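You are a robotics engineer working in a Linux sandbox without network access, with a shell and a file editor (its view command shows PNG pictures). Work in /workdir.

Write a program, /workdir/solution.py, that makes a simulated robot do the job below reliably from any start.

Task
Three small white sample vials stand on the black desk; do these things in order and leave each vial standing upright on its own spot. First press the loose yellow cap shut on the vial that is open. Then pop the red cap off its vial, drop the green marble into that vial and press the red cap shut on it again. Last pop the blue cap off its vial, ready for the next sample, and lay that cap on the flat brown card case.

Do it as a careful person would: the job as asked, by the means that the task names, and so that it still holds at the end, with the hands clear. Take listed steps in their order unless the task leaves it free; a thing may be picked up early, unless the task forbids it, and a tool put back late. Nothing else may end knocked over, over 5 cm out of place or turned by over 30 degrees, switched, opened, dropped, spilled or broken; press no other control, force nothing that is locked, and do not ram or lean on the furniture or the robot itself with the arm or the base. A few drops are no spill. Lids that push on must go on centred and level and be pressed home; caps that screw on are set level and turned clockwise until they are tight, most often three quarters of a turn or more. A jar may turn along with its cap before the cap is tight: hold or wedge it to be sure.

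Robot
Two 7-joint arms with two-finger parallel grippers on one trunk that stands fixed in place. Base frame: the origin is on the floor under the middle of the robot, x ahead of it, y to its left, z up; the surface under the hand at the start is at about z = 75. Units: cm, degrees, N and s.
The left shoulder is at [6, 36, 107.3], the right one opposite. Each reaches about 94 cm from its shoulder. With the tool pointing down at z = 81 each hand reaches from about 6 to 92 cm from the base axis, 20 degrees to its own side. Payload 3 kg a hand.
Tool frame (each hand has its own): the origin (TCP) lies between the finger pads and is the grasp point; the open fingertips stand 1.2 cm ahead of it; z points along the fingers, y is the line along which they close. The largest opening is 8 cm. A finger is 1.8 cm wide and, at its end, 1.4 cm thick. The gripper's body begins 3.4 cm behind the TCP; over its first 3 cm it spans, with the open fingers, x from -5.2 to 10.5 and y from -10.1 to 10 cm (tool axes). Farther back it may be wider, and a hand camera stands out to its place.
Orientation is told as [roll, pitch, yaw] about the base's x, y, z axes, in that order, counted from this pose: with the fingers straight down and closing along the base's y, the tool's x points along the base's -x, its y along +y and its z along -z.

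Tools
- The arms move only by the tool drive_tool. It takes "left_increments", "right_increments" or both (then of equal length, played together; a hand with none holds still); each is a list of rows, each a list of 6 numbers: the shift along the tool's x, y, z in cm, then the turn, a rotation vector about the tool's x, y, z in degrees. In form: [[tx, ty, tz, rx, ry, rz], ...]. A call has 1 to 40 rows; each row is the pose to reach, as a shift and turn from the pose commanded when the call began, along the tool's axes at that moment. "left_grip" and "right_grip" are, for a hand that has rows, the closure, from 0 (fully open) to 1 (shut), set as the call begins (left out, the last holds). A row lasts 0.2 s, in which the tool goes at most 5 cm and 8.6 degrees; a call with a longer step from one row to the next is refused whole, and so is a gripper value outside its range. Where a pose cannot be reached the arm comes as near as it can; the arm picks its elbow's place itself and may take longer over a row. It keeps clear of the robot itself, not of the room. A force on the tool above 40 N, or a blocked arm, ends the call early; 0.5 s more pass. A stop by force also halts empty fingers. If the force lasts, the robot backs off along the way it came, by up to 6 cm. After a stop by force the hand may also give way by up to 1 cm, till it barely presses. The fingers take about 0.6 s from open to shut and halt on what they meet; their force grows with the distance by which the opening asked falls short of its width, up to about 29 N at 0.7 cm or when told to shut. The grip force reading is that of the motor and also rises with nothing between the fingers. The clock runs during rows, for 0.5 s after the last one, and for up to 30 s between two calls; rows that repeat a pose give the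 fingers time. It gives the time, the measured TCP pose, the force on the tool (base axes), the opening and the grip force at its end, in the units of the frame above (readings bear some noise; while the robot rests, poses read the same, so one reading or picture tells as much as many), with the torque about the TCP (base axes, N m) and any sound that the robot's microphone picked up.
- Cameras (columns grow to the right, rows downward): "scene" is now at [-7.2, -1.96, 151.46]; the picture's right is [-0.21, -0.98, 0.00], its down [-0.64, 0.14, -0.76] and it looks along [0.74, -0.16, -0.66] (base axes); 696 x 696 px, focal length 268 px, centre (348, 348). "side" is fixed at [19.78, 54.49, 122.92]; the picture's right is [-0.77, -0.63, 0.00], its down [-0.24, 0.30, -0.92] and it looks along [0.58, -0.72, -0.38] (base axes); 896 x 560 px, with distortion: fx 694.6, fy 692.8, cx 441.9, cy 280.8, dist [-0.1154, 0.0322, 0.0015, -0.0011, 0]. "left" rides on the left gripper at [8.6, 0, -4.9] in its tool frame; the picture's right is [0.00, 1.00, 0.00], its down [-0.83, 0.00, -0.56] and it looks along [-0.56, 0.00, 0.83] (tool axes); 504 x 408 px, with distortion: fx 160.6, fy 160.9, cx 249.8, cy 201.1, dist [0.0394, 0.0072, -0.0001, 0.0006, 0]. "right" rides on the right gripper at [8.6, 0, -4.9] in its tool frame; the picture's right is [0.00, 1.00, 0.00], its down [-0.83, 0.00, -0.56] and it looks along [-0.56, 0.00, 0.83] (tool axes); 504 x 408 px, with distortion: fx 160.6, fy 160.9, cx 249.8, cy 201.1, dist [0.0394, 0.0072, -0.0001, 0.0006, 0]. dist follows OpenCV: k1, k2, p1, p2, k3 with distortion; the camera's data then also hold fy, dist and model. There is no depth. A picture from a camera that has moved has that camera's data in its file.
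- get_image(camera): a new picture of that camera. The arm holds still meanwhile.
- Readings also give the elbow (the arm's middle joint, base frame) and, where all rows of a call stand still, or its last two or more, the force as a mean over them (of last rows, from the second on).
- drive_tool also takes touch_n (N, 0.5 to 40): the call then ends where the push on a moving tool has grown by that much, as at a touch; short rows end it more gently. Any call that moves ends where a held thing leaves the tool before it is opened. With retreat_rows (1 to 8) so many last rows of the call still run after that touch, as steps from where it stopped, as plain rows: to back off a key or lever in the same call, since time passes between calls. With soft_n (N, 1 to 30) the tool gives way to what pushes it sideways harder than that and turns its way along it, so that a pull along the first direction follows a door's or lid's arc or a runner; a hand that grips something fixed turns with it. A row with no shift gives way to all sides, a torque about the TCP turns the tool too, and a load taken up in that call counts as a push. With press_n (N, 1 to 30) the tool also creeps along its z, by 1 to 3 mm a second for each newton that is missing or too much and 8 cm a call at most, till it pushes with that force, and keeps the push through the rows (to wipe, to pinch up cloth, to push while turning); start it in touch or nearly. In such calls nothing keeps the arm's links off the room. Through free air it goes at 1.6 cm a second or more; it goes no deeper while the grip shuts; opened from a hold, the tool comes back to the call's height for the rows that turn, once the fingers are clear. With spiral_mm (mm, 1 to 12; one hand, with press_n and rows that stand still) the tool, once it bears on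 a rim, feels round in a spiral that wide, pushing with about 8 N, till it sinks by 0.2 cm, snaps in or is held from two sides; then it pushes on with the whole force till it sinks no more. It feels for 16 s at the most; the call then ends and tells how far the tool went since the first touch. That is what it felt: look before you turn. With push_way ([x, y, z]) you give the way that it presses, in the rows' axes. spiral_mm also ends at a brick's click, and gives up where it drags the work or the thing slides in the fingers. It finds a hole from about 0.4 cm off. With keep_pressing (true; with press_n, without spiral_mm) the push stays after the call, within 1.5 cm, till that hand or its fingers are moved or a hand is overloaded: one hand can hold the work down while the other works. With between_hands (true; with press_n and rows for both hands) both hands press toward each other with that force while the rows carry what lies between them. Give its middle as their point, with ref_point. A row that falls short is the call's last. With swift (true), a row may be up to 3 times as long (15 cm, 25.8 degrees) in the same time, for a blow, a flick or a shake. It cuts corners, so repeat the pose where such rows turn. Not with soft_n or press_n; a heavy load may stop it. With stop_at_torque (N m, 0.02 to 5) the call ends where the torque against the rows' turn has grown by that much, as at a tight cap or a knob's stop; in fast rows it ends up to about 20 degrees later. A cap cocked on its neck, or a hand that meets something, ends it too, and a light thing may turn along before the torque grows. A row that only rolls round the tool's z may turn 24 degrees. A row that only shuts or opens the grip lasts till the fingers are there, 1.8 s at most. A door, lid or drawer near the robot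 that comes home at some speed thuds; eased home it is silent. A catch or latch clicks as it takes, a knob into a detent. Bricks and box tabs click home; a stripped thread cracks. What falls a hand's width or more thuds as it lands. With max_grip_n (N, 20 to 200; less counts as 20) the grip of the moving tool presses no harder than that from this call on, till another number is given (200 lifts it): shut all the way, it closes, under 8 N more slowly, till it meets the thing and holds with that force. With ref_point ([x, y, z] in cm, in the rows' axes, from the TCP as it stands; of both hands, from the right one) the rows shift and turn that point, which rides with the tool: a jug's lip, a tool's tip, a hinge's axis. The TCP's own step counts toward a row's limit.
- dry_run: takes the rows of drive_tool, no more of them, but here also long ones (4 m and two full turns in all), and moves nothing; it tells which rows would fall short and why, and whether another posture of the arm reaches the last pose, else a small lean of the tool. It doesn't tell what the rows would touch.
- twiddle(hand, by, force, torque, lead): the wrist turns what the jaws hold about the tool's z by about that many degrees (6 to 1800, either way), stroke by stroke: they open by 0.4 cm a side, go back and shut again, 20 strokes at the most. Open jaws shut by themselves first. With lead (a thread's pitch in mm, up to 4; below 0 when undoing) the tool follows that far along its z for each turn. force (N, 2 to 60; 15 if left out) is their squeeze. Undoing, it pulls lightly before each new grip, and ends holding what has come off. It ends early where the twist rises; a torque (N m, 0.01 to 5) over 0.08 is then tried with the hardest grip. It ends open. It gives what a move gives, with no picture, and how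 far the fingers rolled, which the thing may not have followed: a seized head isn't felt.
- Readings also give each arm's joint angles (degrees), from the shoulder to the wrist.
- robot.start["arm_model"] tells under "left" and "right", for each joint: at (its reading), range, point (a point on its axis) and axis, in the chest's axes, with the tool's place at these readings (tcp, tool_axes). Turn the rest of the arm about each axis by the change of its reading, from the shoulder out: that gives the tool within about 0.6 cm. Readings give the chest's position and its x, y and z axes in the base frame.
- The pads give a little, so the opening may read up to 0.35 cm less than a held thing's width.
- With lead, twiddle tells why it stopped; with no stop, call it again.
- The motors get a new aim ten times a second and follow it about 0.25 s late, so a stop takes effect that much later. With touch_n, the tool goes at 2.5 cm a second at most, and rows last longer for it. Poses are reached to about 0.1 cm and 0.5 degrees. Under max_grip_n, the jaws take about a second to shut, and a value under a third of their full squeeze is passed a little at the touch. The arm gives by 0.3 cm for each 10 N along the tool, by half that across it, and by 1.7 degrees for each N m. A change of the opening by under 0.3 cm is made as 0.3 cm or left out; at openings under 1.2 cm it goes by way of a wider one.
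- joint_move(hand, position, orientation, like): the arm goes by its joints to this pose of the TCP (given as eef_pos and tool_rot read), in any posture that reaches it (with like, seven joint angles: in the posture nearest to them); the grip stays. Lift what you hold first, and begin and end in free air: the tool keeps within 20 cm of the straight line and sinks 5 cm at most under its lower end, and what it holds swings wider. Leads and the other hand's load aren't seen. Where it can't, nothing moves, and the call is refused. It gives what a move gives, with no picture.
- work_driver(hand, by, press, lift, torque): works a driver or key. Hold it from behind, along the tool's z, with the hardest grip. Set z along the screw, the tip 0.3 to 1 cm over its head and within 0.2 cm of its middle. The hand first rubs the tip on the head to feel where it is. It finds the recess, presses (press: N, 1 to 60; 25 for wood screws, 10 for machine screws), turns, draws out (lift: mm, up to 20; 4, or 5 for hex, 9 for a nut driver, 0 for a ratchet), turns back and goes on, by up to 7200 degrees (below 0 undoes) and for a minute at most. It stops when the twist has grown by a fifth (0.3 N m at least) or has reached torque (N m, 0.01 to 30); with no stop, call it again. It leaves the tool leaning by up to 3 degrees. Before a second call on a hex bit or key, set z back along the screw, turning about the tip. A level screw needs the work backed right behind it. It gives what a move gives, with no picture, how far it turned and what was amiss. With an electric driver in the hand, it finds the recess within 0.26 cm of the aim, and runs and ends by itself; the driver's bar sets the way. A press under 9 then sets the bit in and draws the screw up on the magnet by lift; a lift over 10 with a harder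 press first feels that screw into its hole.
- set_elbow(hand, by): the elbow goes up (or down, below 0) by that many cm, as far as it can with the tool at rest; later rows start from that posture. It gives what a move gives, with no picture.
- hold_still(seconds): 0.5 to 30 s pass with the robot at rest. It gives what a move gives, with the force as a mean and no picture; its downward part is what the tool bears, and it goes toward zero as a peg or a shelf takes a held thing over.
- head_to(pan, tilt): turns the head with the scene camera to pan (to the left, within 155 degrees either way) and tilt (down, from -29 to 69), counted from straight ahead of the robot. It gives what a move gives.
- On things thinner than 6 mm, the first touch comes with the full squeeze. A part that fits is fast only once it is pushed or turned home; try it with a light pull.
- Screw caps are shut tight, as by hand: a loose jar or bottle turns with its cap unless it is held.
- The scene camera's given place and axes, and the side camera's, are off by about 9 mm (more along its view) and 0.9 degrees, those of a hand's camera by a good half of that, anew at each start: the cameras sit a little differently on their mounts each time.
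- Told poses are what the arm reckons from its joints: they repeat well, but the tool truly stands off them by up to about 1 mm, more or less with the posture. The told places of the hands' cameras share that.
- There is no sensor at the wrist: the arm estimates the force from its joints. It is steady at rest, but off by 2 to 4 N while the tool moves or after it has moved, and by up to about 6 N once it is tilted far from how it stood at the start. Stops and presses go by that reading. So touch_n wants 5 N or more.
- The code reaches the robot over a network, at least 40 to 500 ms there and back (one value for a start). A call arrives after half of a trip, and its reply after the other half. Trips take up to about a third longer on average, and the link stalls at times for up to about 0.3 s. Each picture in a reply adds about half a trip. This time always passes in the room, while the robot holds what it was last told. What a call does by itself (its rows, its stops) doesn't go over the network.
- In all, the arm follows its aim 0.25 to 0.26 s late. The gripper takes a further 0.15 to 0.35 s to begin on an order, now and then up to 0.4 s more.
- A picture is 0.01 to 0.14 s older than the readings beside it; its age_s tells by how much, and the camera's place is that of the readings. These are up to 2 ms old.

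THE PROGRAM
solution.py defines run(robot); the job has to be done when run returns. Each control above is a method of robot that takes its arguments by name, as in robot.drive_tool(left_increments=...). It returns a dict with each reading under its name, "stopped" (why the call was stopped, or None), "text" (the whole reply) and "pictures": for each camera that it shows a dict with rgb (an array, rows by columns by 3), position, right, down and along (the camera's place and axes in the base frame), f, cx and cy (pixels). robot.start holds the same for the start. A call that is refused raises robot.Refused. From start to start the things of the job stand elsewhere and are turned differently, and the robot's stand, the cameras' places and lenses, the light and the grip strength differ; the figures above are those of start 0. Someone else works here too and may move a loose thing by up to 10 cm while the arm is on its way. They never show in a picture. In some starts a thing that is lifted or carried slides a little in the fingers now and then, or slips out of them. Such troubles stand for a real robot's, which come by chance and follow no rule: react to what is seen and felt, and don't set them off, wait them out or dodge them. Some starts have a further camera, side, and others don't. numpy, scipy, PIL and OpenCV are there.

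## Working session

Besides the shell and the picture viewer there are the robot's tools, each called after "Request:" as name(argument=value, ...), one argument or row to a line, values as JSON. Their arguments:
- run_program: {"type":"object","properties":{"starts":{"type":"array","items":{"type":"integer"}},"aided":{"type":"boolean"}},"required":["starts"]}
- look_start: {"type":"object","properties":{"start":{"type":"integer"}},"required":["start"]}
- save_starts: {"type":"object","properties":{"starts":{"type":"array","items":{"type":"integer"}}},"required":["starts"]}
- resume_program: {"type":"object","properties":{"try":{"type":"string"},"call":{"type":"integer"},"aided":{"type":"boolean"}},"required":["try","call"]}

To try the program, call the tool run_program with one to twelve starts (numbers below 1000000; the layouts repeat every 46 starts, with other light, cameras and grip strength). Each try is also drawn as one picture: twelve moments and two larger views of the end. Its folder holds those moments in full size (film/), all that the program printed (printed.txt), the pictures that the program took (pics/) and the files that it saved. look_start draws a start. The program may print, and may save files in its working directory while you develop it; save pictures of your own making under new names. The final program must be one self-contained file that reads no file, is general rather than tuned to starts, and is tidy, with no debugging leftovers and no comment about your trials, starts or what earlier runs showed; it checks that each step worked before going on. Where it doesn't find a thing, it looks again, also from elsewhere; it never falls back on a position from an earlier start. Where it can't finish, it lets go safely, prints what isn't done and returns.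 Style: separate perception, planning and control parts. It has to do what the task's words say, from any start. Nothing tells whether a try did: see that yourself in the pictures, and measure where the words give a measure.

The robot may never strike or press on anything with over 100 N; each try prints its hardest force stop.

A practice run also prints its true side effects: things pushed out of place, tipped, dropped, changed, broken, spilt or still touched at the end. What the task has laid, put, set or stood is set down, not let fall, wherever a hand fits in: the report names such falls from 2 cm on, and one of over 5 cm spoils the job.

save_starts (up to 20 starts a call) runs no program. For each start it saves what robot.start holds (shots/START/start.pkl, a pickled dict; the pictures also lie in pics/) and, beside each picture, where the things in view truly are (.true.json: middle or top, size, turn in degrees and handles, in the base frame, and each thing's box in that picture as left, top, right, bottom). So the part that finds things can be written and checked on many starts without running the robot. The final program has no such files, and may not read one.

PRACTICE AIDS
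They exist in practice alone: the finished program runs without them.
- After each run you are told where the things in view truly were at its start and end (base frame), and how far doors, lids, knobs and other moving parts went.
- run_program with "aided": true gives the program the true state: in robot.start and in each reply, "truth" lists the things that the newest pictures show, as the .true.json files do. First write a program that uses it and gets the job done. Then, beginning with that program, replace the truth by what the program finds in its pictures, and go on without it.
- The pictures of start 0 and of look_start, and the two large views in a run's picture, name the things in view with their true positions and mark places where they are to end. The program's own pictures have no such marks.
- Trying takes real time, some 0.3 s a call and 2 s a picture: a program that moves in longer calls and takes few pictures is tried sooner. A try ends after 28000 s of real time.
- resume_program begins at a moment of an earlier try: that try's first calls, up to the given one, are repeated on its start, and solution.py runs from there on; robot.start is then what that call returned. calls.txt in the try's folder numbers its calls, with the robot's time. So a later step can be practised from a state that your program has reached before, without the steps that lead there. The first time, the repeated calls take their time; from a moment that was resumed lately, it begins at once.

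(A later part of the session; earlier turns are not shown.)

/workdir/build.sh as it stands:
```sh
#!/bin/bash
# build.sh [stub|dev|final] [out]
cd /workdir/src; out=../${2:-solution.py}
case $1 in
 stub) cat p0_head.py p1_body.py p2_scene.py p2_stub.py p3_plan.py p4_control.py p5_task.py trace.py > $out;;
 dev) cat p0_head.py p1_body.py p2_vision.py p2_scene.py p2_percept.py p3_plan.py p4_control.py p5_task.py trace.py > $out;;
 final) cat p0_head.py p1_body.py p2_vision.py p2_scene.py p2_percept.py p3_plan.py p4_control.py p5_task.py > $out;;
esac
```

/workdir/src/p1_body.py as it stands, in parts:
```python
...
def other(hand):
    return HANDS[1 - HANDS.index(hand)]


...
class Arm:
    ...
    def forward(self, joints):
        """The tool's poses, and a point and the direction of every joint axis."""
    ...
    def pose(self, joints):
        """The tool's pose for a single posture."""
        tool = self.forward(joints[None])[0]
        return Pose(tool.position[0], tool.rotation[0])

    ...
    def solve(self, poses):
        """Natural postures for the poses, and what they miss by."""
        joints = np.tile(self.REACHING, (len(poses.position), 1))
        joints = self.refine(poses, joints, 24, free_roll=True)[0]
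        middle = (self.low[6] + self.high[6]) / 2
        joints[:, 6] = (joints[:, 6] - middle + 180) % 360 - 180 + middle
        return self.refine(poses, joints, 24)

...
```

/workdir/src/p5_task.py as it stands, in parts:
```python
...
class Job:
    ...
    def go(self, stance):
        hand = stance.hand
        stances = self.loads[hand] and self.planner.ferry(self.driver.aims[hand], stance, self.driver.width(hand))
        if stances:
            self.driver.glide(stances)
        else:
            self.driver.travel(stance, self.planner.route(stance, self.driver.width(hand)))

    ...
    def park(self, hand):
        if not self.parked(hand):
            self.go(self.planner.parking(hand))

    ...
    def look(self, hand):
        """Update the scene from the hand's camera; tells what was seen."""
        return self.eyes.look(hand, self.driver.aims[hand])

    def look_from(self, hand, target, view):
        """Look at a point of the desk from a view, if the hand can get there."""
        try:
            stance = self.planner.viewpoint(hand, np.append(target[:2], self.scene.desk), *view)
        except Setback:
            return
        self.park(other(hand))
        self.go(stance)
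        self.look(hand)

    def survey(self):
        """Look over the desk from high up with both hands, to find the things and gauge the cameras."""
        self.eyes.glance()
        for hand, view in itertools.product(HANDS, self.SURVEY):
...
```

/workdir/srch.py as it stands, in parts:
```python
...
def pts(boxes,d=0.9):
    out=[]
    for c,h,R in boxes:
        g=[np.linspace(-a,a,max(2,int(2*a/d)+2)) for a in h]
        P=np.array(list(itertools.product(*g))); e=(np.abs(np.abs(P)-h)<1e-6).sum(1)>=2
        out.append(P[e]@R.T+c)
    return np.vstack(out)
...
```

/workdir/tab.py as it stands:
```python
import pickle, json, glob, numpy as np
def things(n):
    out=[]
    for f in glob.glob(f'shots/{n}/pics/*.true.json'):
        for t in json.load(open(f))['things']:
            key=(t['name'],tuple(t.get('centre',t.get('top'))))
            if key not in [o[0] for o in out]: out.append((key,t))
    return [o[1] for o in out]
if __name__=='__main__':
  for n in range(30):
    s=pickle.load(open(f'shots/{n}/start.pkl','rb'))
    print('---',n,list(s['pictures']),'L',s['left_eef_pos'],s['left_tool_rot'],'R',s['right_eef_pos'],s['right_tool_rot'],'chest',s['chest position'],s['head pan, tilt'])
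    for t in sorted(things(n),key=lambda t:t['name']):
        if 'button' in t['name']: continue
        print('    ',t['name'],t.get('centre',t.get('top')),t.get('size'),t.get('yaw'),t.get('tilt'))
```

```bash
cd /workdir && cat src/p2_vision.py; cat mock.py mocks.sh
```

```text
# ======================================================================================
# Perception
# ======================================================================================

# ---- pictures ----

def mounted(told, mount):
    """A camera's true pose from its told one and its mount's error: a shift, then a rotation vector."""
    return Pose(told.position + told.rotation @ mount[:3], told.rotation @ turn(mount[3:]))


def hit_plane(origins, rays, height):
    """Where falling rays reach a height."""
    return origins + rays * ((height - origins[..., 2]) / np.minimum(rays[..., 2], -1e-3))[..., None]


class View:
    """A picture and the geometry of its camera."""

    def __init__(self, source, picture, mount):
        self.source = source
        self.rgb = picture["rgb"].astype(np.float32)
        self.told = Pose(picture["position"], np.column_stack([picture["right"], picture["down"], picture["along"]]))
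        self.camera = mounted(self.told, mount)
        self.focus = np.array([picture["f"], picture.get("fy", picture["f"])])
        self.centre = np.array([picture["cx"], picture["cy"]])
        self.distortion = picture.get("dist", np.zeros(5))

    def distort(self, slopes):
        (k1, k2, p1, p2, k3), x, y = self.distortion, slopes[..., 0], slopes[..., 1]
        square = np.minimum(x * x + y * y, 5.0)
        radial = 1 + square * (k1 + square * (k2 + square * k3))
        return np.stack([x * radial + 2 * p1 * x * y + p2 * (square + 2 * x * x),
                         y * radial + 2 * p2 * x * y + p1 * (square + 2 * y * y)], axis=-1)

    def project(self, points):
        local = (points - self.camera.position) @ self.camera.rotation
        slopes = np.where(local[..., 2:] > 0, local[..., :2] / np.maximum(local[..., 2:], 1e-3), 9.0)
        return self.distort(np.clip(slopes, -9, 9)) * self.focus + self.centre

    def on_plane(self, pixel, height):
        """The point at a height that the pixel shows."""
        wanted = slopes = (pixel - self.centre) / self.focus
        for _ in range(10):
            slopes = slopes + 0.7 * (wanted - self.distort(slopes))
        return hit_plane(self.camera.position, self.camera.rotation @ np.append(slopes, 1.0), height)

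    def resolution(self, point):
        """The size of a pixel at a point."""
        return np.linalg.norm(point - self.camera.position) / self.focus[0]


def sample(image, pixels):
    """A one-channel image's values at the pixels; NaN outside it."""
    return map_coordinates(image, pixels.reshape(-1, 2).T[::-1], order=1, cval=np.nan).reshape(pixels.shape[:-1])


# ---- coloured things, by their outlines ----

HUES = {"yellow cap": 51.0, "red cap": -1.0, "blue cap": 219.0, "marble": 124.0}
NORMALS = heading(np.arange(0.0, 360.0, 10.0))[:, :2]
CIRCLE = heading(np.arange(0.0, 360.0, 15.0))
OUTLINES = {    # points on the surfaces, about the centres
    "cap": np.vstack([CIRCLE * radius + UP * height for radius, height in ((1.26, -0.45), (1.28, 0.3), (1.15, 0.45))]),
    "marble": np.vstack([0.8 * (CIRCLE * np.cos(angle) + UP * np.sin(angle)) for angle in np.linspace(-1.5, 1.5, 13)]),
}

Finding = namedtuple("Finding", "centre merit yaw", defaults=[None])


def chroma(rgb, hue):
    """The colours' strength along a hue and across it."""
    angles = np.radians(hue - np.array([0, 120, 240], np.float32))
    return rgb @ np.cos(angles), rgb @ np.sin(angles)


def hue_mask(rgb, hue, spread, saturation):
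    along, across = chroma(rgb, hue)
    return ((along > saturation * rgb.max(axis=-1) + 2.5) & (np.abs(across) < spread * along + 1.5)).astype(np.uint8)


def patches(view, hue):
    """For each patch of the hue, how far it extends in the picture along each of the NORMALS."""
    smooth = cv2.GaussianBlur(view.rgb, (0, 0), 0.7)
    borders = cv2.findContours(hue_mask(smooth, hue, 0.3, 0.2), cv2.RETR_EXTERNAL, cv2.CHAIN_APPROX_NONE)[0]
    strength = chroma(smooth, hue)[0]
    return [sharp_extents(strength, border[:, 0].astype(float))
            for border in borders if 8 <= cv2.contourArea(border) <= 12000]


def sharp_extents(strength, border):
    """A patch's extents to a fraction of a pixel: where its colour fades fastest near its rough border."""
    reach = border @ NORMALS.T
    nearness = np.exp(3 * (reach - reach.max(axis=0)))
    tips = nearness.T @ border / nearness.sum(axis=0)[:, None]
    offsets = np.arange(-2.5, 2.6, 0.25)
    profiles = np.nan_to_num(sample(strength, tips[:, None] + offsets[:, None] * NORMALS[:, None]))
    fading = np.maximum(profiles[:, :-1] - profiles[:, 1:], 1e-3) ** 2
    return np.sum(tips * NORMALS, axis=1) + fading @ (offsets[:-1] + 0.125) / fading.sum(axis=1)


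def patch_centre(extents):
    return 2 * extents @ NORMALS / len(NORMALS)


def fit_outline(view, extents, outline, height):
    """Fit a shape whose centre is at a known height to a patch, part of which may be hidden.

    The merit is the share of the shape's outline that the patch bears out, less where the patch overflows it.
    """
    pixel = patch_centre(extents)
    design = np.column_stack([NORMALS, np.ones(len(NORMALS))])
    for leeway in (4.0, 2.0, 1.5, 1.0, 1.0, 1.0):
        expected = (view.project(view.on_plane(pixel, height) + outline) @ NORMALS.T).max(axis=0)
        tolerance, excess = 0.3 + 0.025 * expected.mean(), extents - expected
        weights = 1 / (1 + (np.minimum(excess, 0) / (leeway * tolerance)) ** 2)
        step = np.linalg.lstsq(np.vstack([design * weights[:, None], [0, 0, 2]]), np.append(excess * weights, 0),
                               rcond=None)[0]
        pixel = pixel + step[:2]
    errors = (excess - NORMALS @ step[:2] - np.clip(step[2], -tolerance, tolerance)) / tolerance
    return Finding(view.on_plane(pixel, height), np.mean(np.exp(-errors ** 2 / 4) - (errors > 3)))


def find_coloured(view, name, rests):
    """Every way in which a patch could show the thing. A rest is a height of its centre, its outline and its yaw."""
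    findings = []
    for extents in patches(view, HUES[name]):
        for height, outline, yaw in rests:
            radius = extents.mean() * view.resolution(view.on_plane(patch_centre(extents), height))
            if 0.4 < radius / shape_of(name).radius < 2.0:
                findings.append(fit_outline(view, extents, outline, height)._replace(yaw=yaw))
    return findings


def green_inside(view, mouth):
    """Whether something green lies in the vial with this mouth, judged against the white of its rim."""
    smooth = cv2.GaussianBlur(view.rgb, (0, 0), 1.0)
    greenness = (smooth[..., 1] - (smooth[..., 0] + smooth[..., 2]) / 2) / (smooth.mean(axis=2) + 8)
    *inside, rim = sample(greenness, view.project(mouth + np.multiply.outer([0.25, 0.5, 0.75, RIM_RADIUS], CIRCLE)))
    return np.percentile(inside, 88) - np.median(rim) > 0.12


# ---- the card case and the mouth of a vial, by the contrast along their edges ----

RIM_RADIUS = 1.1


def match_templates(view, image, around, reach, cell, templates):
    """Slide templates over the level plane round a point; tells the points tried and each template's merit at each.

    A template is a list of probes, each the offsets of a point that should be bright and of two that should be
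    darker. The merit nears 1 when all probes find a contrast well above 1.
    """
    margin, size = int(np.abs(templates).max() / cell) + 2, 2 * int(reach / cell) + 1
    ticks = cell * (np.arange(size + 2 * margin) - size // 2 - margin)
    points = around + np.stack(np.meshgrid(ticks, ticks, [0.0], indexing="ij"), axis=-1)[:, :, 0]
    sight = view.camera.position - points
    steep = sight[..., 2] > 0.5 * np.linalg.norm(sight, axis=-1)
    plan = np.where(steep, sample(image, view.project(points)), np.nan)
    merits = np.zeros((len(templates), size, size), np.float32)
    for merit, probes in zip(merits, np.rint(templates[..., :2] / cell).astype(int) + margin):
        for probe in probes:
            bright, *flanks = (plan[i:i + size, j:j + size] for i, j in probe)
            merit += np.nan_to_num(np.tanh(bright - np.maximum(*flanks))) / len(probes)
    return points[margin:-margin, margin:-margin].reshape(-1, 3), merits.reshape(len(templates), -1)


def peaks(points, merits, expected):
    """Point, merit and template of the best match of all, and of the best one near the expected place."""
    regions = [True] if expected is None else [True, np.linalg.norm((points - expected) * LEVEL, axis=1) < 0.8]
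    for region in regions:
        template, index = np.unravel_index(np.where(region, merits, -1).argmax(), merits.shape)
        yield points[index], merits[template, index], template


def rim_template(flank):
    return (CIRCLE[:, None] * (RIM_RADIUS + np.array([[0.0], [-flank], [flank]])))[None]


def find_rim(view, around, reach, expected):
    """Findings of an open vial, by the bright ring of its mouth. The search is round a point on the desk."""
    brightness = np.log(cv2.GaussianBlur(view.rgb.mean(axis=2), (0, 0), 0.5) + 8)
    height = UP * SHAPES["vial"].height
    flank = np.clip(2.2 * view.resolution(around + height if expected is None else expected), 0.25, 0.5)
    rough = match_templates(view, brightness / 0.08, around + height, reach, 0.12, rim_template(flank))
    for point, merit, _ in peaks(*rough, expected):
        points, merits = match_templates(view, brightness / 3, point, 0.4, 0.02, rim_template(0.7 * flank))
        yield Finding(points[merits.argmax()] - height / 2, merit)


def card_templates(yaws):
    sides = [(sign * np.eye(3)[axis], np.eye(3)[1 - axis]) for axis in (0, 1) for sign in (-1, 1)]
    probes = np.array([[(normal + step * along) * CARD_SIZE / 2 + normal * flank for flank in (-0.55, 0.65, 1.1)]
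                       for normal, along in sides for step in np.linspace(-0.8, 0.8, 7)])
    return np.array([probes @ turn([0, 0, yaw]).T for yaw in yaws])


def find_card(view, around, reach, expected):
    """Findings of the card case, a rectangle of a warmer colour than the desk. The search is round a point on that."""
    smooth = cv2.GaussianBlur(view.rgb, (0, 0), 1.2)
    warmth = np.clip((smooth[..., 0] - smooth[..., 2]) / (smooth.mean(axis=2) + 8), -0.3, 0.7)
    yaws = np.arange(0.0, 180.0, 10.0)
    rough = match_templates(view, warmth / 0.04, around + UP * CARD_SIZE[2] / 2, reach, 0.3, card_templates(yaws))
    for point, merit, template in peaks(*rough, expected):
        finer = yaws[template] + np.arange(-12.0, 12.1, 2.0)
        points, merits = match_templates(view, warmth / 0.08, point, 0.9, 0.1, card_templates(finer))
        weights = softmax(merits / 0.01)
        yield Finding(weights.sum(axis=0) @ points, merit, weights.sum(axis=1) @ finer)


# ---- tall things, by their colour from many sides ----

def own_hand_mask(view):
    """Where the picture of a hand's camera shows that hand, with its fingers wide open."""
    mask = np.zeros(view.rgb.shape[:2], np.uint8)
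    rotation = view.told.rotation @ CAMERA_AXES.T
    for part in PALM[:2] + shanks(FULL_OPENING) + pads(FULL_OPENING):
        points = (box_edges([part._replace(half=part.half + 0.3)]) - CAMERA_SEAT) @ rotation.T + view.told.position
        cv2.fillConvexPoly(mask, cv2.convexHull(np.clip(view.project(points), -2000, 2000).astype(np.int32)), 1)
    return mask > 0


def tablet_mask(view, slack):
    """1 where the picture shows the blue of the tablet and its stand, widened by some pixels; dim mirrorings are 0."""
    smooth = cv2.GaussianBlur(view.rgb, (0, 0), 1.0)
    mask = hue_mask(smooth, 208.0, 0.45, 0.35) & (chroma(smooth, 208.0)[0] > 0.07 * np.percentile(smooth, 97))
    return cv2.dilate(mask, np.ones((2 * slack + 1,) * 2, np.uint8)).astype(np.float32)


def carve_tablet(views, middle, height):
    """Points of the tablet: the cells of the space over the desk that look blue from wherever they are seen."""
    cell = 0.8
    ticks = [np.arange(-48.0, 48.1, cell)] * 2 + [np.arange(0.6, height, cell)]
    cells = np.indices([len(tick) for tick in ticks]).reshape(3, -1).T
    points, votes = middle + np.column_stack(combinations(*ticks)), np.zeros(len(cells))
    for view in views:
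        if view.source in HANDS:
            blue = sample(np.where(own_hand_mask(view), np.nan, tablet_mask(view, 1)), view.project(points))
            stays = ~(blue < 0.1)
            cells, points, votes = cells[stays], points[stays], (votes + (blue >= 0.1))[stays]
    for view in views:
        if view.source not in HANDS:
            votes += 2 * (sample(tablet_mask(view, 3), view.project(points)) > 0.1)
    cells, points = cells[votes >= 4], points[votes >= 4]
    grid = np.zeros([len(tick) for tick in ticks], bool)
    grid[tuple(cells.T)] = True
    parts = label(grid, np.ones((3, 3, 3)))[0][tuple(cells.T)]
    standing = [part for part in np.unique(parts)
                if cells[parts == part, 2].min() < 3 and cells[parts == part, 2].max() * cell > 2 * SHAPES["vial"].height]
    cells, points = cells[np.isin(parts, standing)], points[np.isin(parts, standing)]
    blocks = np.unique(cells // 2, axis=0, return_inverse=True)[1].ravel()
    return np.array([points[blocks == block].mean(axis=0) for block in np.unique(blocks)]).reshape(-1, 3)
"""offline mock robot: python mock.py module start... ; checks clearances against true furniture"""
import sys, pickle, importlib, numpy as np, os, time
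from scipy.spatial.transform import Rotation as Rot
from tab import things
import srch
S=importlib.import_module(sys.argv[1])
class Refused(Exception): pass
class Mock:
    Refused=Refused
    def __init__(s,n,rng=None):
        st=pickle.load(open(f'/workdir/shots/{n}/start.pkl','rb')); T=things(n)
        tab=[t for t in T if t['name']=='tablet'][0]; s.tab=tab; off=np.array(tab['centre'][:2])-[50.1,-26.8]; o=np.r_[off,0]
        s.big,s.desk=srch.env(off)
        s.p={'red vial':np.array([75,9.9,77])+o,'blue vial':np.array([67.5,1.8,77])+o,'yellow vial':np.array([66.5,-8.5,77])+o,'yellow cap':np.array([75,-8.5,75.45])+o}
        for c in('red','blue'): s.p[c+' cap']=s.p[c+' vial']+[0,0,2.45]
        s.p['marble']=np.array([t for t in T if t['name']=='marble'][0]['centre']); card=[t for t in T if t['name']=='card case'][0]; s.card=np.array(card['centre']); s.yaw=card['yaw']
        if rng is not None:
            u=np.array([.7071,.7071,0]); v=np.array([.7071,-.7071,0])
            def spot(r,z):
                while True:
                    p=np.array([rng.uniform(62,92),rng.uniform(-20,22),z]); q=p-o
                    if not(41.2+r+2<q@v<64 and q@u<78-r): continue
                    if min(np.hypot(p[0]-6,p[1]-y) for y in(36,-36))>89: continue
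                    if min(np.linalg.norm((p-c)[:2]) for c in s.p.values())>r+2.5 and np.linalg.norm((p-tab['centre'])[:2])>19+r: return p
            s.p.pop('marble'); s.card=spot(5.5,75.6); s.yaw=rng.uniform(-180,180)
            while True:
                m=spot(1,75.8)
                if np.linalg.norm(m-s.card)>7.5: break
            s.p['marble']=m
        s.arms={h:S.Arm(st,h) for h in S.HANDS}; s.q={h:np.array(st[h+'_joint angles']) for h in S.HANDS}
        s.cmd={h:s.arms[h].pose(s.q[h]) for h in S.HANDS}; s.act=dict(s.cmd); s.w={h:8. for h in S.HANDS}; s.held={h:None for h in S.HANDS}
        s.shut={'red','blue'}; s.t=0; s.F={h:0 for h in S.HANDS}; s.sound=''; s.worst={}; s.notes=[]
        s.start=dict(st,**s.reply()); s.start['truth']=s.truth(); s.shell=S.box_edges(S.hand_boxes(4.),1.2); s.palm=S.box_edges(S.PALM,1.2)
    def truth(s):
        return [dict(name='marble' if n=='marble' else 'sample vial' if 'vial' in n else 'sample vial lid',centre=list(p)) for n,p in s.p.items()]+[dict(name='card case',centre=list(s.card),yaw=s.yaw),s.tab]
    def reply(s):
        r=dict(stopped=None,text=s.sound,t=round(s.t,1)); s.sound=''
        for h in S.HANDS:
            r.update({h+'_eef_pos':s.act[h].position.round(2).tolist(),h+'_tool_rot':Rot.from_matrix(s.act[h].rotation@S.TOOL_DOWN).as_euler('xyz',degrees=True).tolist(),h+'_width':s.w[h],h+'_ft_force':[0,0,round(s.F[h],1)],h+'_grip_force':0,h+'_joint angles':s.q[h].tolist()})
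        return r
    def check(s,h,Q):
        import inspect
        a=s.arms[h]; P=a.forward(Q)[0]; L=a.links(Q); H=s.shell@P.rotation.transpose(0,2,1)+P.position[:,None]
        where=[f.function for f in inspect.stack() if f.function in('survey','close_vial','open_vial','drop_marble','lay_on_card','park','recover','set_down','go')]
        for n,B in(('tablet',s.big[:2]),('helmet',s.big[2:3]),('monitor',s.big[3:])):
            f=(lambda X:np.linalg.norm(X-B[0][0]+[0,0,5.4],axis=-1)-12.2) if n=='helmet' else (lambda X:srch.sdf(B,X))
            g=min(f(H).min(),(f(L)-a.LINK_RADII).min())
            if g<s.worst.get(n,[99])[0]: s.worst[n]=(round(float(g),1),h[0],'/'.join(where[::-1]),round(s.t,1))
    def carry(s,h):
        if s.held[h]: n,c=s.held[h]; s.p[n]=s.act[h].position+s.act[h].rotation@c
    def joint_move(s,hand,position,orientation,like):
        pose=S.Pose(np.array(position),Rot.from_euler('xyz',orientation,degrees=True).as_matrix()@S.TOOL_DOWN)
        q,miss=s.arms[hand].refine(S.Pose(pose.position[None],pose.rotation[None]),np.array(like)[None],2 if True else 6)
        if miss[0]>0.3: raise Refused(f'unreachable {miss}')
        s.check(hand,np.linspace(s.q[hand],q[0],8)); s.t+=1+np.abs(q[0]-s.q[hand]).max()/40; s.q[hand]=q[0]; s.cmd[hand]=s.act[hand]=pose; s.carry(hand); return s.reply()
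    def drive_tool(s,**k):
        for h in S.HANDS:
            if h+'_increments' not in k: continue
            rows=np.array(k[h+'_increments']); assert len(rows)<=40; c=s.cmd[h]; s.t+=.5+.2*len(rows); Q=[]
            for r in rows:
                pose=S.Pose(c.position+c.rotation@r[:3],c.rotation@S.turn(r[3:]))
                q,miss=s.arms[h].refine(S.Pose(pose.position[None],pose.rotation[None]),s.q[h][None],4); s.q[h]=q[0]; Q.append(q[0])
            if miss[0]>0.2: s.notes.append(f'miss {miss[0]:.1f}')
            s.check(h,np.array(Q)); s.cmd[h]=s.act[h]=pose; s.F[h]=0
            if h+'_grip' in k:
                w=8*(1-k[h+'_grip']); s.w[h]=w
                if w<0.1:
                    n=min(s.p,key=lambda n:np.linalg.norm(s.p[n]-pose.position+[0,0,.9]))
                    if np.linalg.norm(s.p[n]-pose.position)<1.5: s.w[h]=2*S.shape_of(n).radius-.15; s.held[h]=(n,(s.p[n]-pose.position)@pose.rotation) if 'vial' not in n else None
                elif s.held[h]:
                    n=s.held[h][0]; s.held[h]=None
                    if n=='marble' and np.linalg.norm((s.p[n]-s.p['red vial'])[:2])<.4: s.p[n]=s.p['red vial']-[0,0,.8]
            if s.held[h] and 'cap' in s.held[h][0]:
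                n,c=s.held[h]; col=n.split()[0]; d=pose.position+pose.rotation@c-s.p[col+' vial']-[0,0,2.45]
                if np.linalg.norm(d[:2])<.4 and (d[2]<0 or col in s.shut):
                    s.F[h]=-20*d[2]; s.act[h]=S.shifted(pose,[0,0,-d[2]])
                    if col in s.shut and d[2]>.8: s.shut.remove(col); s.sound='heard: pop'; s.F[h]=0; s.act[h]=pose
                    elif col not in s.shut and d[2]<-.9: s.shut.add(col); s.sound='heard: snap'
            s.carry(h)
        return s.reply()
    def get_image(s,camera): s.t+=.2; return dict(truth=s.truth())
if __name__=='__main__':
    os.makedirs(f'/tmp/mock{os.getpid()}',exist_ok=True)
    for a in sys.argv[2:]:
        n=int(a); os.chdir('/workdir'); m=Mock(n%30,np.random.default_rng(n) if n>=100 else None); os.chdir(f'/tmp/mock{os.getpid()}')
        print('---',n,'marble',m.p['marble'].round(1),'card',m.card.round(1))
        S.run(m); print('   ',m.worst,m.notes,flush=True)
#!/bin/bash
cd /workdir; ./build.sh stub sol_stub.py; a=(); b=(); i=0
for n in "$@"; do if (( i++ % 2 )); then b+=($n); else a+=($n); fi; done
export OMP_NUM_THREADS=1 OPENBLAS_NUM_THREADS=1
python mock.py sol_stub "${a[@]}" > /tmp/m1 2>&1 &  python mock.py sol_stub "${b[@]}" > /tmp/m2 2>&1; wait; cat /tmp/m1 /tmp/m2 | uniq -c | cut -c7- | grep -v "job is done"
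```

```bash
cd /workdir && sed -i 's/np.array(like)\[None\],2 if True else 6)/np.array(like)[None],1)/; s/        q,miss=s.arms\[hand\].refine(S.Pose(pose.position\[None\],pose.rotation\[None\]),np.array(like)\[None\],1)/        q=np.array(like)[None]\n        for _ in range(4): q,miss=s.exact(hand,pose,q)/' mock.py && python - <<'E'
import re
s=open('/workdir/mock.py').read()
s=s.replace("    def carry(s,h):","""    def exact(s,h,pose,q):
        a=s.arms[h]; tool,pts,ax=a.forward(q); e=np.r_[pose.position-tool.position[0],20*Rot.from_matrix(pose.rotation@tool.rotation[0].T).as_rotvec()]
        J=np.hstack([np.cross(ax[0],tool.position[0]-pts[0]),20*ax[0]]).T
        return np.clip(q+np.degrees(J.T@np.linalg.solve(J@J.T+.3*np.eye(6),e)),a.low,a.high),[np.linalg.norm(e)]
    def carry(s,h):""")
s=s.replace("'recover','set_down','go')","'recover','set_down','go','inspect','find')")
open('/workdir/mock.py','w').write(s)
E
time ./mocks.sh 0 4 7 13
```

```text
1 --- 0 marble [89.2 16.4 75.8] card [86.1 -0.8 75.6]
1 pick r(-44,24); put r(-78,24); h7; pop l(-80,58) r(85,64); put r(94,40); h6; pick l(29,46); put l(45,46); h7; pick l(39,12); put l(45,12); h6; pop l(-45,58) r(120,64); put r(42,51); put r(42,51); h10
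1 calls 235 robot time 321.5 cpu 19
1     {'tablet': (1.0, 'r', 'inspect/find/go', np.float64(314.7)), 'helmet': (1.8, 'l', 'open_vial', np.float64(150.1)), 'monitor': (2.7, 'r', 'open_vial/set_down/go', np.float64(290.0))} []
1 --- 7 marble [71.5 -3.3 75.8] card [87.5  9.1 75.6]
1 pick r(-44,24); put r(-78,24); h7; pop l(-90,58) r(75,64); put r(34,46); h6; pick l(95,0); put l(117,0); h4; pick l(42,40); put l(57,40); h7; pop l(-45,58) r(120,64); put r(23,46); put r(23,46); NOFERRY
1 calls 244 robot time 328.9 cpu 19
1     {'tablet': (1.0, 'r', 'inspect/find/go', np.float64(321.6)), 'helmet': (0.8, 'l', 'open_vial', np.float64(131.5)), 'monitor': (2.9, 'r', 'open_vial/set_down/go', np.float64(290.0))} ['miss 4.7']
1 --- 4 marble [81.   7.7 75.8] card [78.3 -5.9 75.6]
1 pick r(-38,33); put r(-83,33); h7; pop l(-80,58) r(85,64); put r(-96,33); NOFERRY; pick l(-3,24); put l(4,24); h7; pick r(-96,33); put r(-25,33); h7; pop l(-45,58) r(120,64); put r(26,51); put r(26,51); h13
1 calls 248 robot time 345.2 cpu 21
1     {'tablet': (2.3, 'r', 'inspect/find/go', np.float64(337.5)), 'helmet': (1.8, 'l', 'open_vial', np.float64(150.2)), 'monitor': (2.9, 'r', 'open_vial/set_down/go', np.float64(307.9))} []
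1 --- 13 marble [88.  -0.9 75.8] card [75.9 -2.8 75.6]
1 pick r(-46,24); put r(-79,24); h7; pop l(-85,58) r(85,64); put r(152,33); h6; pick r(17,40); put r(24,33); h7; pick r(164,33); put r(99,33); h5; pop l(-45,58) r(120,64); put r(28,46); put r(28,46); h10
1 calls 231 robot time 324.0 cpu 20
1     {'tablet': (-0.7, 'r', 'drop_marble', np.float64(181.9)), 'helmet': (1.1, 'l', 'open_vial', np.float64(125.0)), 'monitor': (2.3, 'r', 'open_vial/set_down/go', np.float64(156.8))} []
real	0m42.741s
user	1m18.075s
sys	0m1.314s
```

```bash
cd /workdir && sed -n 1,60p srch.py; cat t13.py
```

```text
import pickle, numpy as np, itertools, sys
from base import *
np.set_printoptions(suppress=True,precision=1,linewidth=200)
def box(c,h,ang=0):
    return (np.array(c,float),np.array(h,float),Rot.from_euler('y',ang,degrees=True).as_matrix())
HAND=[box([0,0,-5.0],[2.0,10.1,1.6]),box([0,0,-7.5],[2.55,10.1,1.2]),box([0,0,-9.9],[3.1,10.1,1.3]),box([-4.0,0,-6.75],[1.2,2.2,1.85]),box([9.5,0,-7.2],[1.3,1.4,1.35],-34),box([5.4,0,-8.7],[3.3,.6,.6],-22),box([0,0,-14],[4.4,4.4,3]),box([0,0,-13.2],[3,9.5,2.2])]
def pts(boxes,d=0.9):
    out=[]
    for c,h,R in boxes:
        g=[np.linspace(-a,a,max(2,int(2*a/d)+2)) for a in h]
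        P=np.array(list(itertools.product(*g))); e=(np.abs(np.abs(P)-h)<1e-6).sum(1)>=2
        out.append(P[e]@R.T+c)
    return np.vstack(out)
def sdf(boxes,P):
    best=1e9
    for c,h,R in boxes:
        q=np.abs((P-c)@R)-h
        best=np.minimum(best,np.linalg.norm(np.maximum(q,0),axis=-1)+np.minimum(q.max(-1),0))
    return best
HP=pts(HAND)
def hh(p1,R1,p2,R2):
    return min(sdf(HAND,(HP@R2.T+p2-p1)@R1).min(),sdf(HAND,(HP@R1.T+p1-p2)@R2).min())
def bfk(k,Q):
    N=len(Q); R=np.tile(np.eye(3),(N,1,1)); t=np.zeros((N,3)); P=[];A=[]
    for i in range(7):
        Ri=Rot.from_rotvec(np.radians(Q[:,i:i+1]-k.at[i])*k.a[i]).as_matrix()
        P.append(R@k.p[i]+t); A.append(R@k.a[i]); t=t+np.einsum('nij,nj->ni',R,k.p[i]-Ri@k.p[i]); R=R@Ri
    return R@k.tcp+t,R@k.R,np.stack(P,1),np.stack(A,1)
def bik(k,p,R):
    N=len(p); best=None
    for q7 in(-150,-45,60):
        Q=np.tile([0,30,0,90,0,70,q7],(N,1)).astype(float)
        for it in range(70):
            pf,Rf,P,A=bfk(k,Q); e=np.c_[p-pf,20*Rot.from_matrix(R@Rf.transpose(0,2,1)).as_rotvec()]; en=np.linalg.norm(e,axis=1)
            J=np.concatenate([np.cross(A,pf[:,None]-P),20*A],2).transpose(0,2,1)
            g=np.zeros((N,7)); 
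            if it<55: g[:,2]=-0.3*np.radians(Q[:,2])
            dq=np.degrees(g+np.einsum('nij,ni->nj',J,np.linalg.solve(J@J.transpose(0,2,1)+(1+en)[:,None,None]*np.eye(6),(e-np.einsum('nij,nj->ni',J,g))[...,None])[...,0]))
            dq*=np.minimum(1,20/np.abs(dq).max(1))[:,None]; Q=np.clip(Q+dq,k.rng[:,0]+5,k.rng[:,1]-5)
        if best is None: best=[Q,en]
        else:
            m=en<best[1]-0.02; best[0][m]=Q[m]; best[1][m]=en[m]
    return best
def armsph(k,Q,s):
    p,R,P,A=bfk(k,Q); z=R[:,:,2]; W=P[:,4]; C=p-20.7*z
    f=A[:,4]*np.sign((A[:,4]*(W-P[:,3])).sum(1))[:,None]; n=A[:,5]*s
    L=[(W,5.2),(W+8*n,5),(W-22*f,6.2),(W-30*f,6.2),(W-38*f,6.2),(W-16*f+5*n,4.5),(W-9*f+9*n,3.5),(C,4.8),(C-4*z,4.6),((W+C)/2,4.8)]
    return np.stack([a for a,b in L],1),np.array([b for a,b in L]),np.linalg.norm(W-P[:,0],axis=1)
s=pickle.load(open("/workdir/"+'shots/0/start.pkl','rb'))
K={h:Kin(s['arm_model'][h],np.array([0,0,107.3])) for h in('left','right')}
def env(off):
    o=np.array([*off,0]); w=np.array([.515,.857,0]); n=np.array([.857,-.515,0]); u=np.array([.7071,.7071,0]); v=np.array([.7071,-.7071,0]); z=np.array([0,0,1.])
    t=np.radians(22); up=z*np.cos(t)+n*np.sin(t)
    tab=[(np.array([50.1,-26.8,85.3])+o-0.5*n,np.array([13.4,1.6,10.3]),np.column_stack([w,np.cross(up,w),up])),(np.array([50.1,-26.8,79])+o,np.array([8,7,4]),np.column_stack([w,-n,z]))]
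    big=tab+[(np.array([89.4,40,81.7])+o,np.array([10,11.5,6.8]),np.column_stack([u,-v,z])),(np.array([88.7,-21.6,103])+o,np.array([33,2,19]),Rz(43))]
    desk=[(50*u+(41.2+30)*v+o+z*73,np.array([70,30,2]),np.column_stack([u,-v,z])),(u*(80+25)+20*v+o+z*73,np.array([25,30,2]),np.column_stack([u,-v,z]))]
    return big,desk
if __name__=='__main__':
  cands=[(az,al,top) for az in range(-180,180,10) for top in(0,1) for al in (0,10,20,28,35,42,50,58,65,72,80)]
  Rs=np.array([lean(*c) for c in cands]); al=np.radians([c[1] for c in cands]); az=np.radians([c[0] for c in cands]); D=np.c_[np.cos(az),np.sin(az),0*az]
from t_far import *
m,j=setup(13); P=j.planner; sc=j.scene; sc.places.pop('red cap'); sc.places['yellow cap']=sc.places['yellow vial']+[0,0,2.45]
h='right'; a=P.arms[h]; foot=sc.places['marble']-[0,0,.8]
sw,l=S.combinations(np.arange(-9,10,3.),[40.,46,51]); G=S.pinch(foot,P.bearing(h,foot)+sw,l,0.3)
q,miss=a.solve(G); ob=P.obstacles('marble'); B=S.hand_boxes(3.6)
c0=P.rate(h,G,[],B,ob)[0]; c1=P.rate(h,G,[S.UP*6.5],B,ob)[0]; L=a.links(q)
for i in range(len(q)): print(sw[i],l[i],q[i].round(),'miss %.2f st %.2f'%(miss[i],a.slack(q)[0][i]),'%.1f %.1f'%(c0[i],c1[i]),(S.cdist(L[i],sc.tall).min(1)-a.LINK_RADII-1.5).min().round(2))
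```

```bash
cd /workdir && python - <<'E'
s=open('src/p5_task.py').read()
s=s.replace("""        except Setback:
            return
        self.park(other(hand))
        self.go(stance)
        self.look(hand)
""","""            self.park(other(hand))
            self.go(stance)
        except Setback as setback:
            print(f"A view is left out: {setback}.")
        else:
            self.look(hand)
""")
open('src/p5_task.py','w').write(s)
E
./build.sh dev && python -c "import solution"
```

```text
(no output)
```

Request:
run_program(
  starts=[6,7,8,9],
  aided=true,
)

```text
start 6: the program ran to its end; ended at 361 s after 250 calls; force stops 0; side effects: none; picture: runs/013_start6/film.png
truly, at the start (base frame, cm): sample vial middle [66.5, -8.5, 77.0], turned -135.0 degrees; sample vial middle [75.0, 9.9, 77.0], turned -135.0 degrees; marble middle [85.2, 19.7, 75.8], turned 65.0 degrees; sample top [75.0, 9.9, 75.4], turned -135.0 degrees; sample vial middle [67.5, 1.8, 77.0], turned -135.0 degrees; card case middle [80.1, 0.5, 75.6], turned 20.0 degrees; tablet wake button middle [49.2, -34.4, 94.9], slid to -0.0 (shut 0.0, open 0.3); tablet middle [50.1, -26.8, 85.1], turned -121.0 degrees; sample vial lid middle [75.0, 9.9, 79.5], turned -135.0 degrees; monitor middle [88.7, -21.6, 98.2], turned -137.0 degrees; sample vial lid middle [67.5, 1.8, 79.5], turned -135.0 degrees; skate helmet middle [89.4, 40.0, 81.7], turned -135.0 degrees; old phone middle [94.0, 38.9, 133.6], turned -120.0 degrees; monitor power button middle [78.0, -23.4, 76.5], slid to -0.0 (shut 0.0, open 0.3); sample vial lid middle [75.0, -8.5, 75.4], turned -135.0 degrees
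truly, at the end (base frame, cm): sample vial middle [66.5, -8.4, 77.0], turned -135.0 degrees; sample vial middle [75.1, 9.9, 77.0], turned -133.0 degrees; marble middle [75.1, 10.0, 76.2], turned 79.0 degrees; sample top [75.1, 9.9, 75.4], turned -133.0 degrees; sample vial middle [67.6, 1.8, 77.0], turned -135.0 degrees; card case middle [80.1, 0.5, 75.6], turned 20.0 degrees; tablet wake button middle [49.2, -34.4, 94.9], slid to -0.0 (shut 0.0, open 0.3); tablet middle [50.1, -26.8, 85.1], turned -121.0 degrees; sample vial lid middle [66.5, -8.4, 79.5], turned -168.0 degrees
truly, parts that move: tablet wake button slides from 0 (shut) to 3 (open) mm: -0 at the start, -0 to -0 on the way, -0 at the end; monitor power button slides from 0 (shut) to 3 (open) mm: -0 at the start, -0 to -0 on the way, -0 at the end; computer backup button slides from 0 (shut) to 3 (open) mm: -0 at the start, -0 to -0 on the way, -0 at the end; computer power button slides from 0 (shut) to 3 (open) mm: -0 at the start, -0 to -0 on the way, -0 at the end
The job is done.
pick r(-44,24); put r(-77,24); h7; pop l(-100,58) r(75,64); put r(94,33); h6; pick l(31,46); put l(45,46); h7; pick l(-167,0); put l(-159,0); h6; pop l(-45,58) r(120,64); put r(23,51); put r(23,51); h13
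calls 250 robot time 360.9 cpu 33

start 7: the program ran to its end; ended at 384 s after 265 calls; force stops 0; side effects: none; picture: runs/013_start7/film.png
truly, at the start (base frame, cm): sample vial middle [66.5, -8.5, 77.0], turned -135.0 degrees; sample vial middle [75.0, 9.9, 77.0], turned -135.0 degrees; marble middle [71.5, -3.3, 75.8], turned 97.0 degrees; sample top [75.0, 9.9, 75.4], turned -135.0 degrees; sample vial middle [67.5, 1.8, 77.0], turned -135.0 degrees; card case middle [87.5, 9.1, 75.6], turned -38.0 degrees; tablet wake button middle [49.2, -34.4, 94.9], slid to -0.0 (shut 0.0, open 0.3); tablet middle [50.1, -26.8, 85.1], turned -121.0 degrees; monitor middle [88.7, -21.6, 98.2], turned -137.0 degrees; monitor power button middle [78.0, -23.4, 76.5], slid to -0.0 (shut 0.0, open 0.3); sample vial lid middle [67.5, 1.8, 79.5], turned -135.0 degrees; sample vial lid middle [75.0, -8.5, 75.4], turned -135.0 degrees; sample vial lid middle [75.0, 9.9, 79.5], turned -135.0 degrees
truly, at the end (base frame, cm): sample vial middle [66.5, -8.5, 77.0], turned -135.0 degrees; sample vial middle [75.1, 9.9, 77.0], turned -134.0 degrees; marble middle [75.1, 9.9, 76.2], turned 119.0 degrees; sample top [75.1, 9.9, 75.4], turned -134.0 degrees; sample vial middle [67.4, 1.8, 77.0], turned -134.0 degrees; card case middle [87.5, 9.1, 75.6], turned -38.0 degrees; tablet wake button middle [49.2, -34.4, 94.9], slid to -0.0 (shut 0.0, open 0.3); tablet middle [50.1, -26.8, 85.1], turned -121.0 degrees; sample vial lid middle [66.5, -8.5, 79.5], turned -180.0 degrees
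truly, parts that move: tablet wake button slides from 0 (shut) to 3 (open) mm: -0 at the start, -0 to -0 on the way, -0 at the end; monitor power button slides from 0 (shut) to 3 (open) mm: -0 at the start, -0 to -0 on the way, -0 at the end; computer backup button slides from 0 (shut) to 3 (open) mm: -0 at the start, -0 to -0 on the way, -0 at the end; computer power button slides from 0 (shut) to 3 (open) mm: -0 at the start, -0 to -0 on the way, -0 at the end
The job is done.
pick r(-44,24); put r(-77,24); h7; pop l(-90,58) r(75,64); put r(35,46); h6; pick l(95,0); put l(117,0); h2; pick l(42,40); put l(57,40); h7; pop l(-45,58) r(120,64); put r(94,40); h6; pick l(40,24); put l(11,33); h5
calls 265 robot time 383.9 cpu 37

start 8: the program ran to its end; ended at 371 s after 237 calls; force stops 0; side effects: none; picture: runs/013_start8/film.png
truly, at the start (base frame, cm): sample vial middle [62.9, -12.0, 77.0], turned -135.0 degrees; sample vial middle [71.4, 6.4, 77.0], turned -135.0 degrees; marble middle [84.9, 15.8, 75.8], turned -175.0 degrees; sample top [71.4, 6.4, 75.4], turned -135.0 degrees; sample vial middle [64.0, -1.8, 77.0], turned -135.0 degrees; card case middle [67.5, -19.5, 75.6], turned 167.0 degrees; monitor middle [85.2, -25.2, 98.2], turned -137.0 degrees; tablet wake button middle [45.6, -38.0, 94.9], slid to -0.0 (shut 0.0, open 0.3); tablet middle [46.6, -30.3, 85.1], turned -121.0 degrees; monitor power button middle [74.5, -26.9, 76.5], slid to -0.0 (shut 0.0, open 0.3); sample vial lid middle [71.4, -12.0, 75.4], turned -135.0 degrees; sample vial lid middle [64.0, -1.8, 79.5], turned -135.0 degrees; sample vial lid middle [71.4, 6.4, 79.5], turned -135.0 degrees
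truly, at the end (base frame, cm): sample vial middle [62.8, -11.9, 77.0], turned -135.0 degrees; sample vial middle [71.2, 6.4, 77.0], turned -134.0 degrees; marble middle [71.2, 6.4, 76.2], turned -155.0 degrees; sample top [71.2, 6.4, 75.4], turned -134.0 degrees; sample vial middle [64.0, -1.8, 77.0], turned -135.0 degrees; card case middle [67.5, -19.5, 75.6], turned 167.0 degrees; tablet wake button middle [45.6, -38.0, 94.9], slid to -0.0 (shut 0.0, open 0.3); tablet middle [46.6, -30.3, 85.1], turned -121.0 degrees; sample vial lid middle [62.8, -11.9, 79.5], turned -151.0 degrees; sample vial lid middle [67.5, -20.8, 76.6], turned 5.0 degrees; monitor middle [85.2, -25.2, 98.2], turned -137.0 degrees
truly, parts that move: tablet wake button slides from 0 (shut) to 3 (open) mm: -0 at the start, -0 to -0 on the way, -0 at the end; monitor power button slides from 0 (shut) to 3 (open) mm: -0 at the start, -0 to -0 on the way, -0 at the end; computer backup button slides from 0 (shut) to 3 (open) mm: -0 at the start, -0 to -0 on the way, -0 at the end; computer power button slides from 0 (shut) to 3 (open) mm: -0 at the start, -0 to -0 on the way, -0 at the end
The job is done.
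pick l(-102,33); put l(-118,33); h7; pop l(-95,58) r(75,64); put r(39,40); h6; pick l(28,46); put l(42,46); h7; pick l(-18,24); put l(-6,24); h7; pop l(-45,58) r(120,64); put r(-100,40); put r(-100,40); NOFERRY
calls 237 robot time 370.8 cpu 36

start 9: the program ran to its end; ended at 358 s after 238 calls; force stops 0; side effects: none; picture: runs/013_start9/film.png
truly, at the start (base frame, cm): sample vial middle [59.4, -8.5, 77.0], turned -135.0 degrees; sample vial middle [67.9, 9.9, 77.0], turned -135.0 degrees; marble middle [77.6, 18.7, 75.8], turned -3.0 degrees; sample top [67.9, 9.9, 75.4], turned -135.0 degrees; sample vial middle [60.5, 1.8, 77.0], turned -135.0 degrees; card case middle [81.9, 6.5, 75.6], turned -27.0 degrees; monitor middle [81.6, -21.6, 98.2], turned -137.0 degrees; tablet wake button middle [42.1, -34.4, 94.9], slid to -0.0 (shut 0.0, open 0.3); tablet middle [43.0, -26.8, 85.1], turned -121.0 degrees; sample vial lid middle [67.9, 9.9, 79.5], turned -135.0 degrees; skate helmet middle [82.4, 40.0, 81.7], turned -135.0 degrees; monitor power button middle [71.0, -23.4, 76.5], slid to -0.0 (shut 0.0, open 0.3); sample vial lid middle [67.9, -8.5, 75.4], turned -135.0 degrees; sample vial lid middle [60.5, 1.8, 79.5], turned -135.0 degrees; old phone middle [87.0, 38.9, 133.6], turned -120.0 degrees; spiky ball middle [77.3, 58.2, 78.2], turned -135.0 degrees
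truly, at the end (base frame, cm): sample vial middle [59.3, -8.3, 77.0], turned -135.0 degrees; sample vial middle [67.7, 10.2, 77.0], turned -138.0 degrees; marble middle [67.7, 10.2, 76.2], turned 1.0 degrees; sample top [67.7, 10.2, 75.4], turned -138.0 degrees; sample vial middle [60.5, 1.8, 77.0], turned -135.0 degrees; card case middle [81.9, 6.5, 75.6], turned -27.0 degrees; tablet wake button middle [42.1, -34.4, 94.9], slid to -0.0 (shut 0.0, open 0.3); tablet middle [43.0, -26.8, 85.1], turned -121.0 degrees; monitor middle [81.6, -21.6, 98.2], turned -137.0 degrees; sample vial lid middle [59.3, -8.3, 79.5], turned -151.0 degrees; monitor power button middle [71.0, -23.4, 76.5], slid to -0.0 (shut 0.0, open 0.3); sample vial lid middle [67.7, 10.2, 79.5], turned -170.0 degrees
truly, parts that move: tablet wake button slides from 0 (shut) to 3 (open) mm: -0 at the start, -0 to -0 on the way, -0 at the end; monitor power button slides from 0 (shut) to 3 (open) mm: -0 at the start, -0 to -0 on the way, -0 at the end; computer backup button slides from 0 (shut) to 3 (open) mm: -0 at the start, -0 to -0 on the way, -0 at the end; computer power button slides from 0 (shut) to 3 (open) mm: -0 at the start, -0 to -0 on the way, -0 at the end
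The job is done.
pick l(-102,33); put l(-118,33); h7; pop l(-80,58) r(85,64); put r(43,40); h6; pick l(52,40); put l(55,40); h7; pick r(43,40); put r(55,40); h7; pop l(-45,58) r(120,64); put r(47,51); put r(47,51); h6
calls 238 robot time 358.2 cpu 36
```

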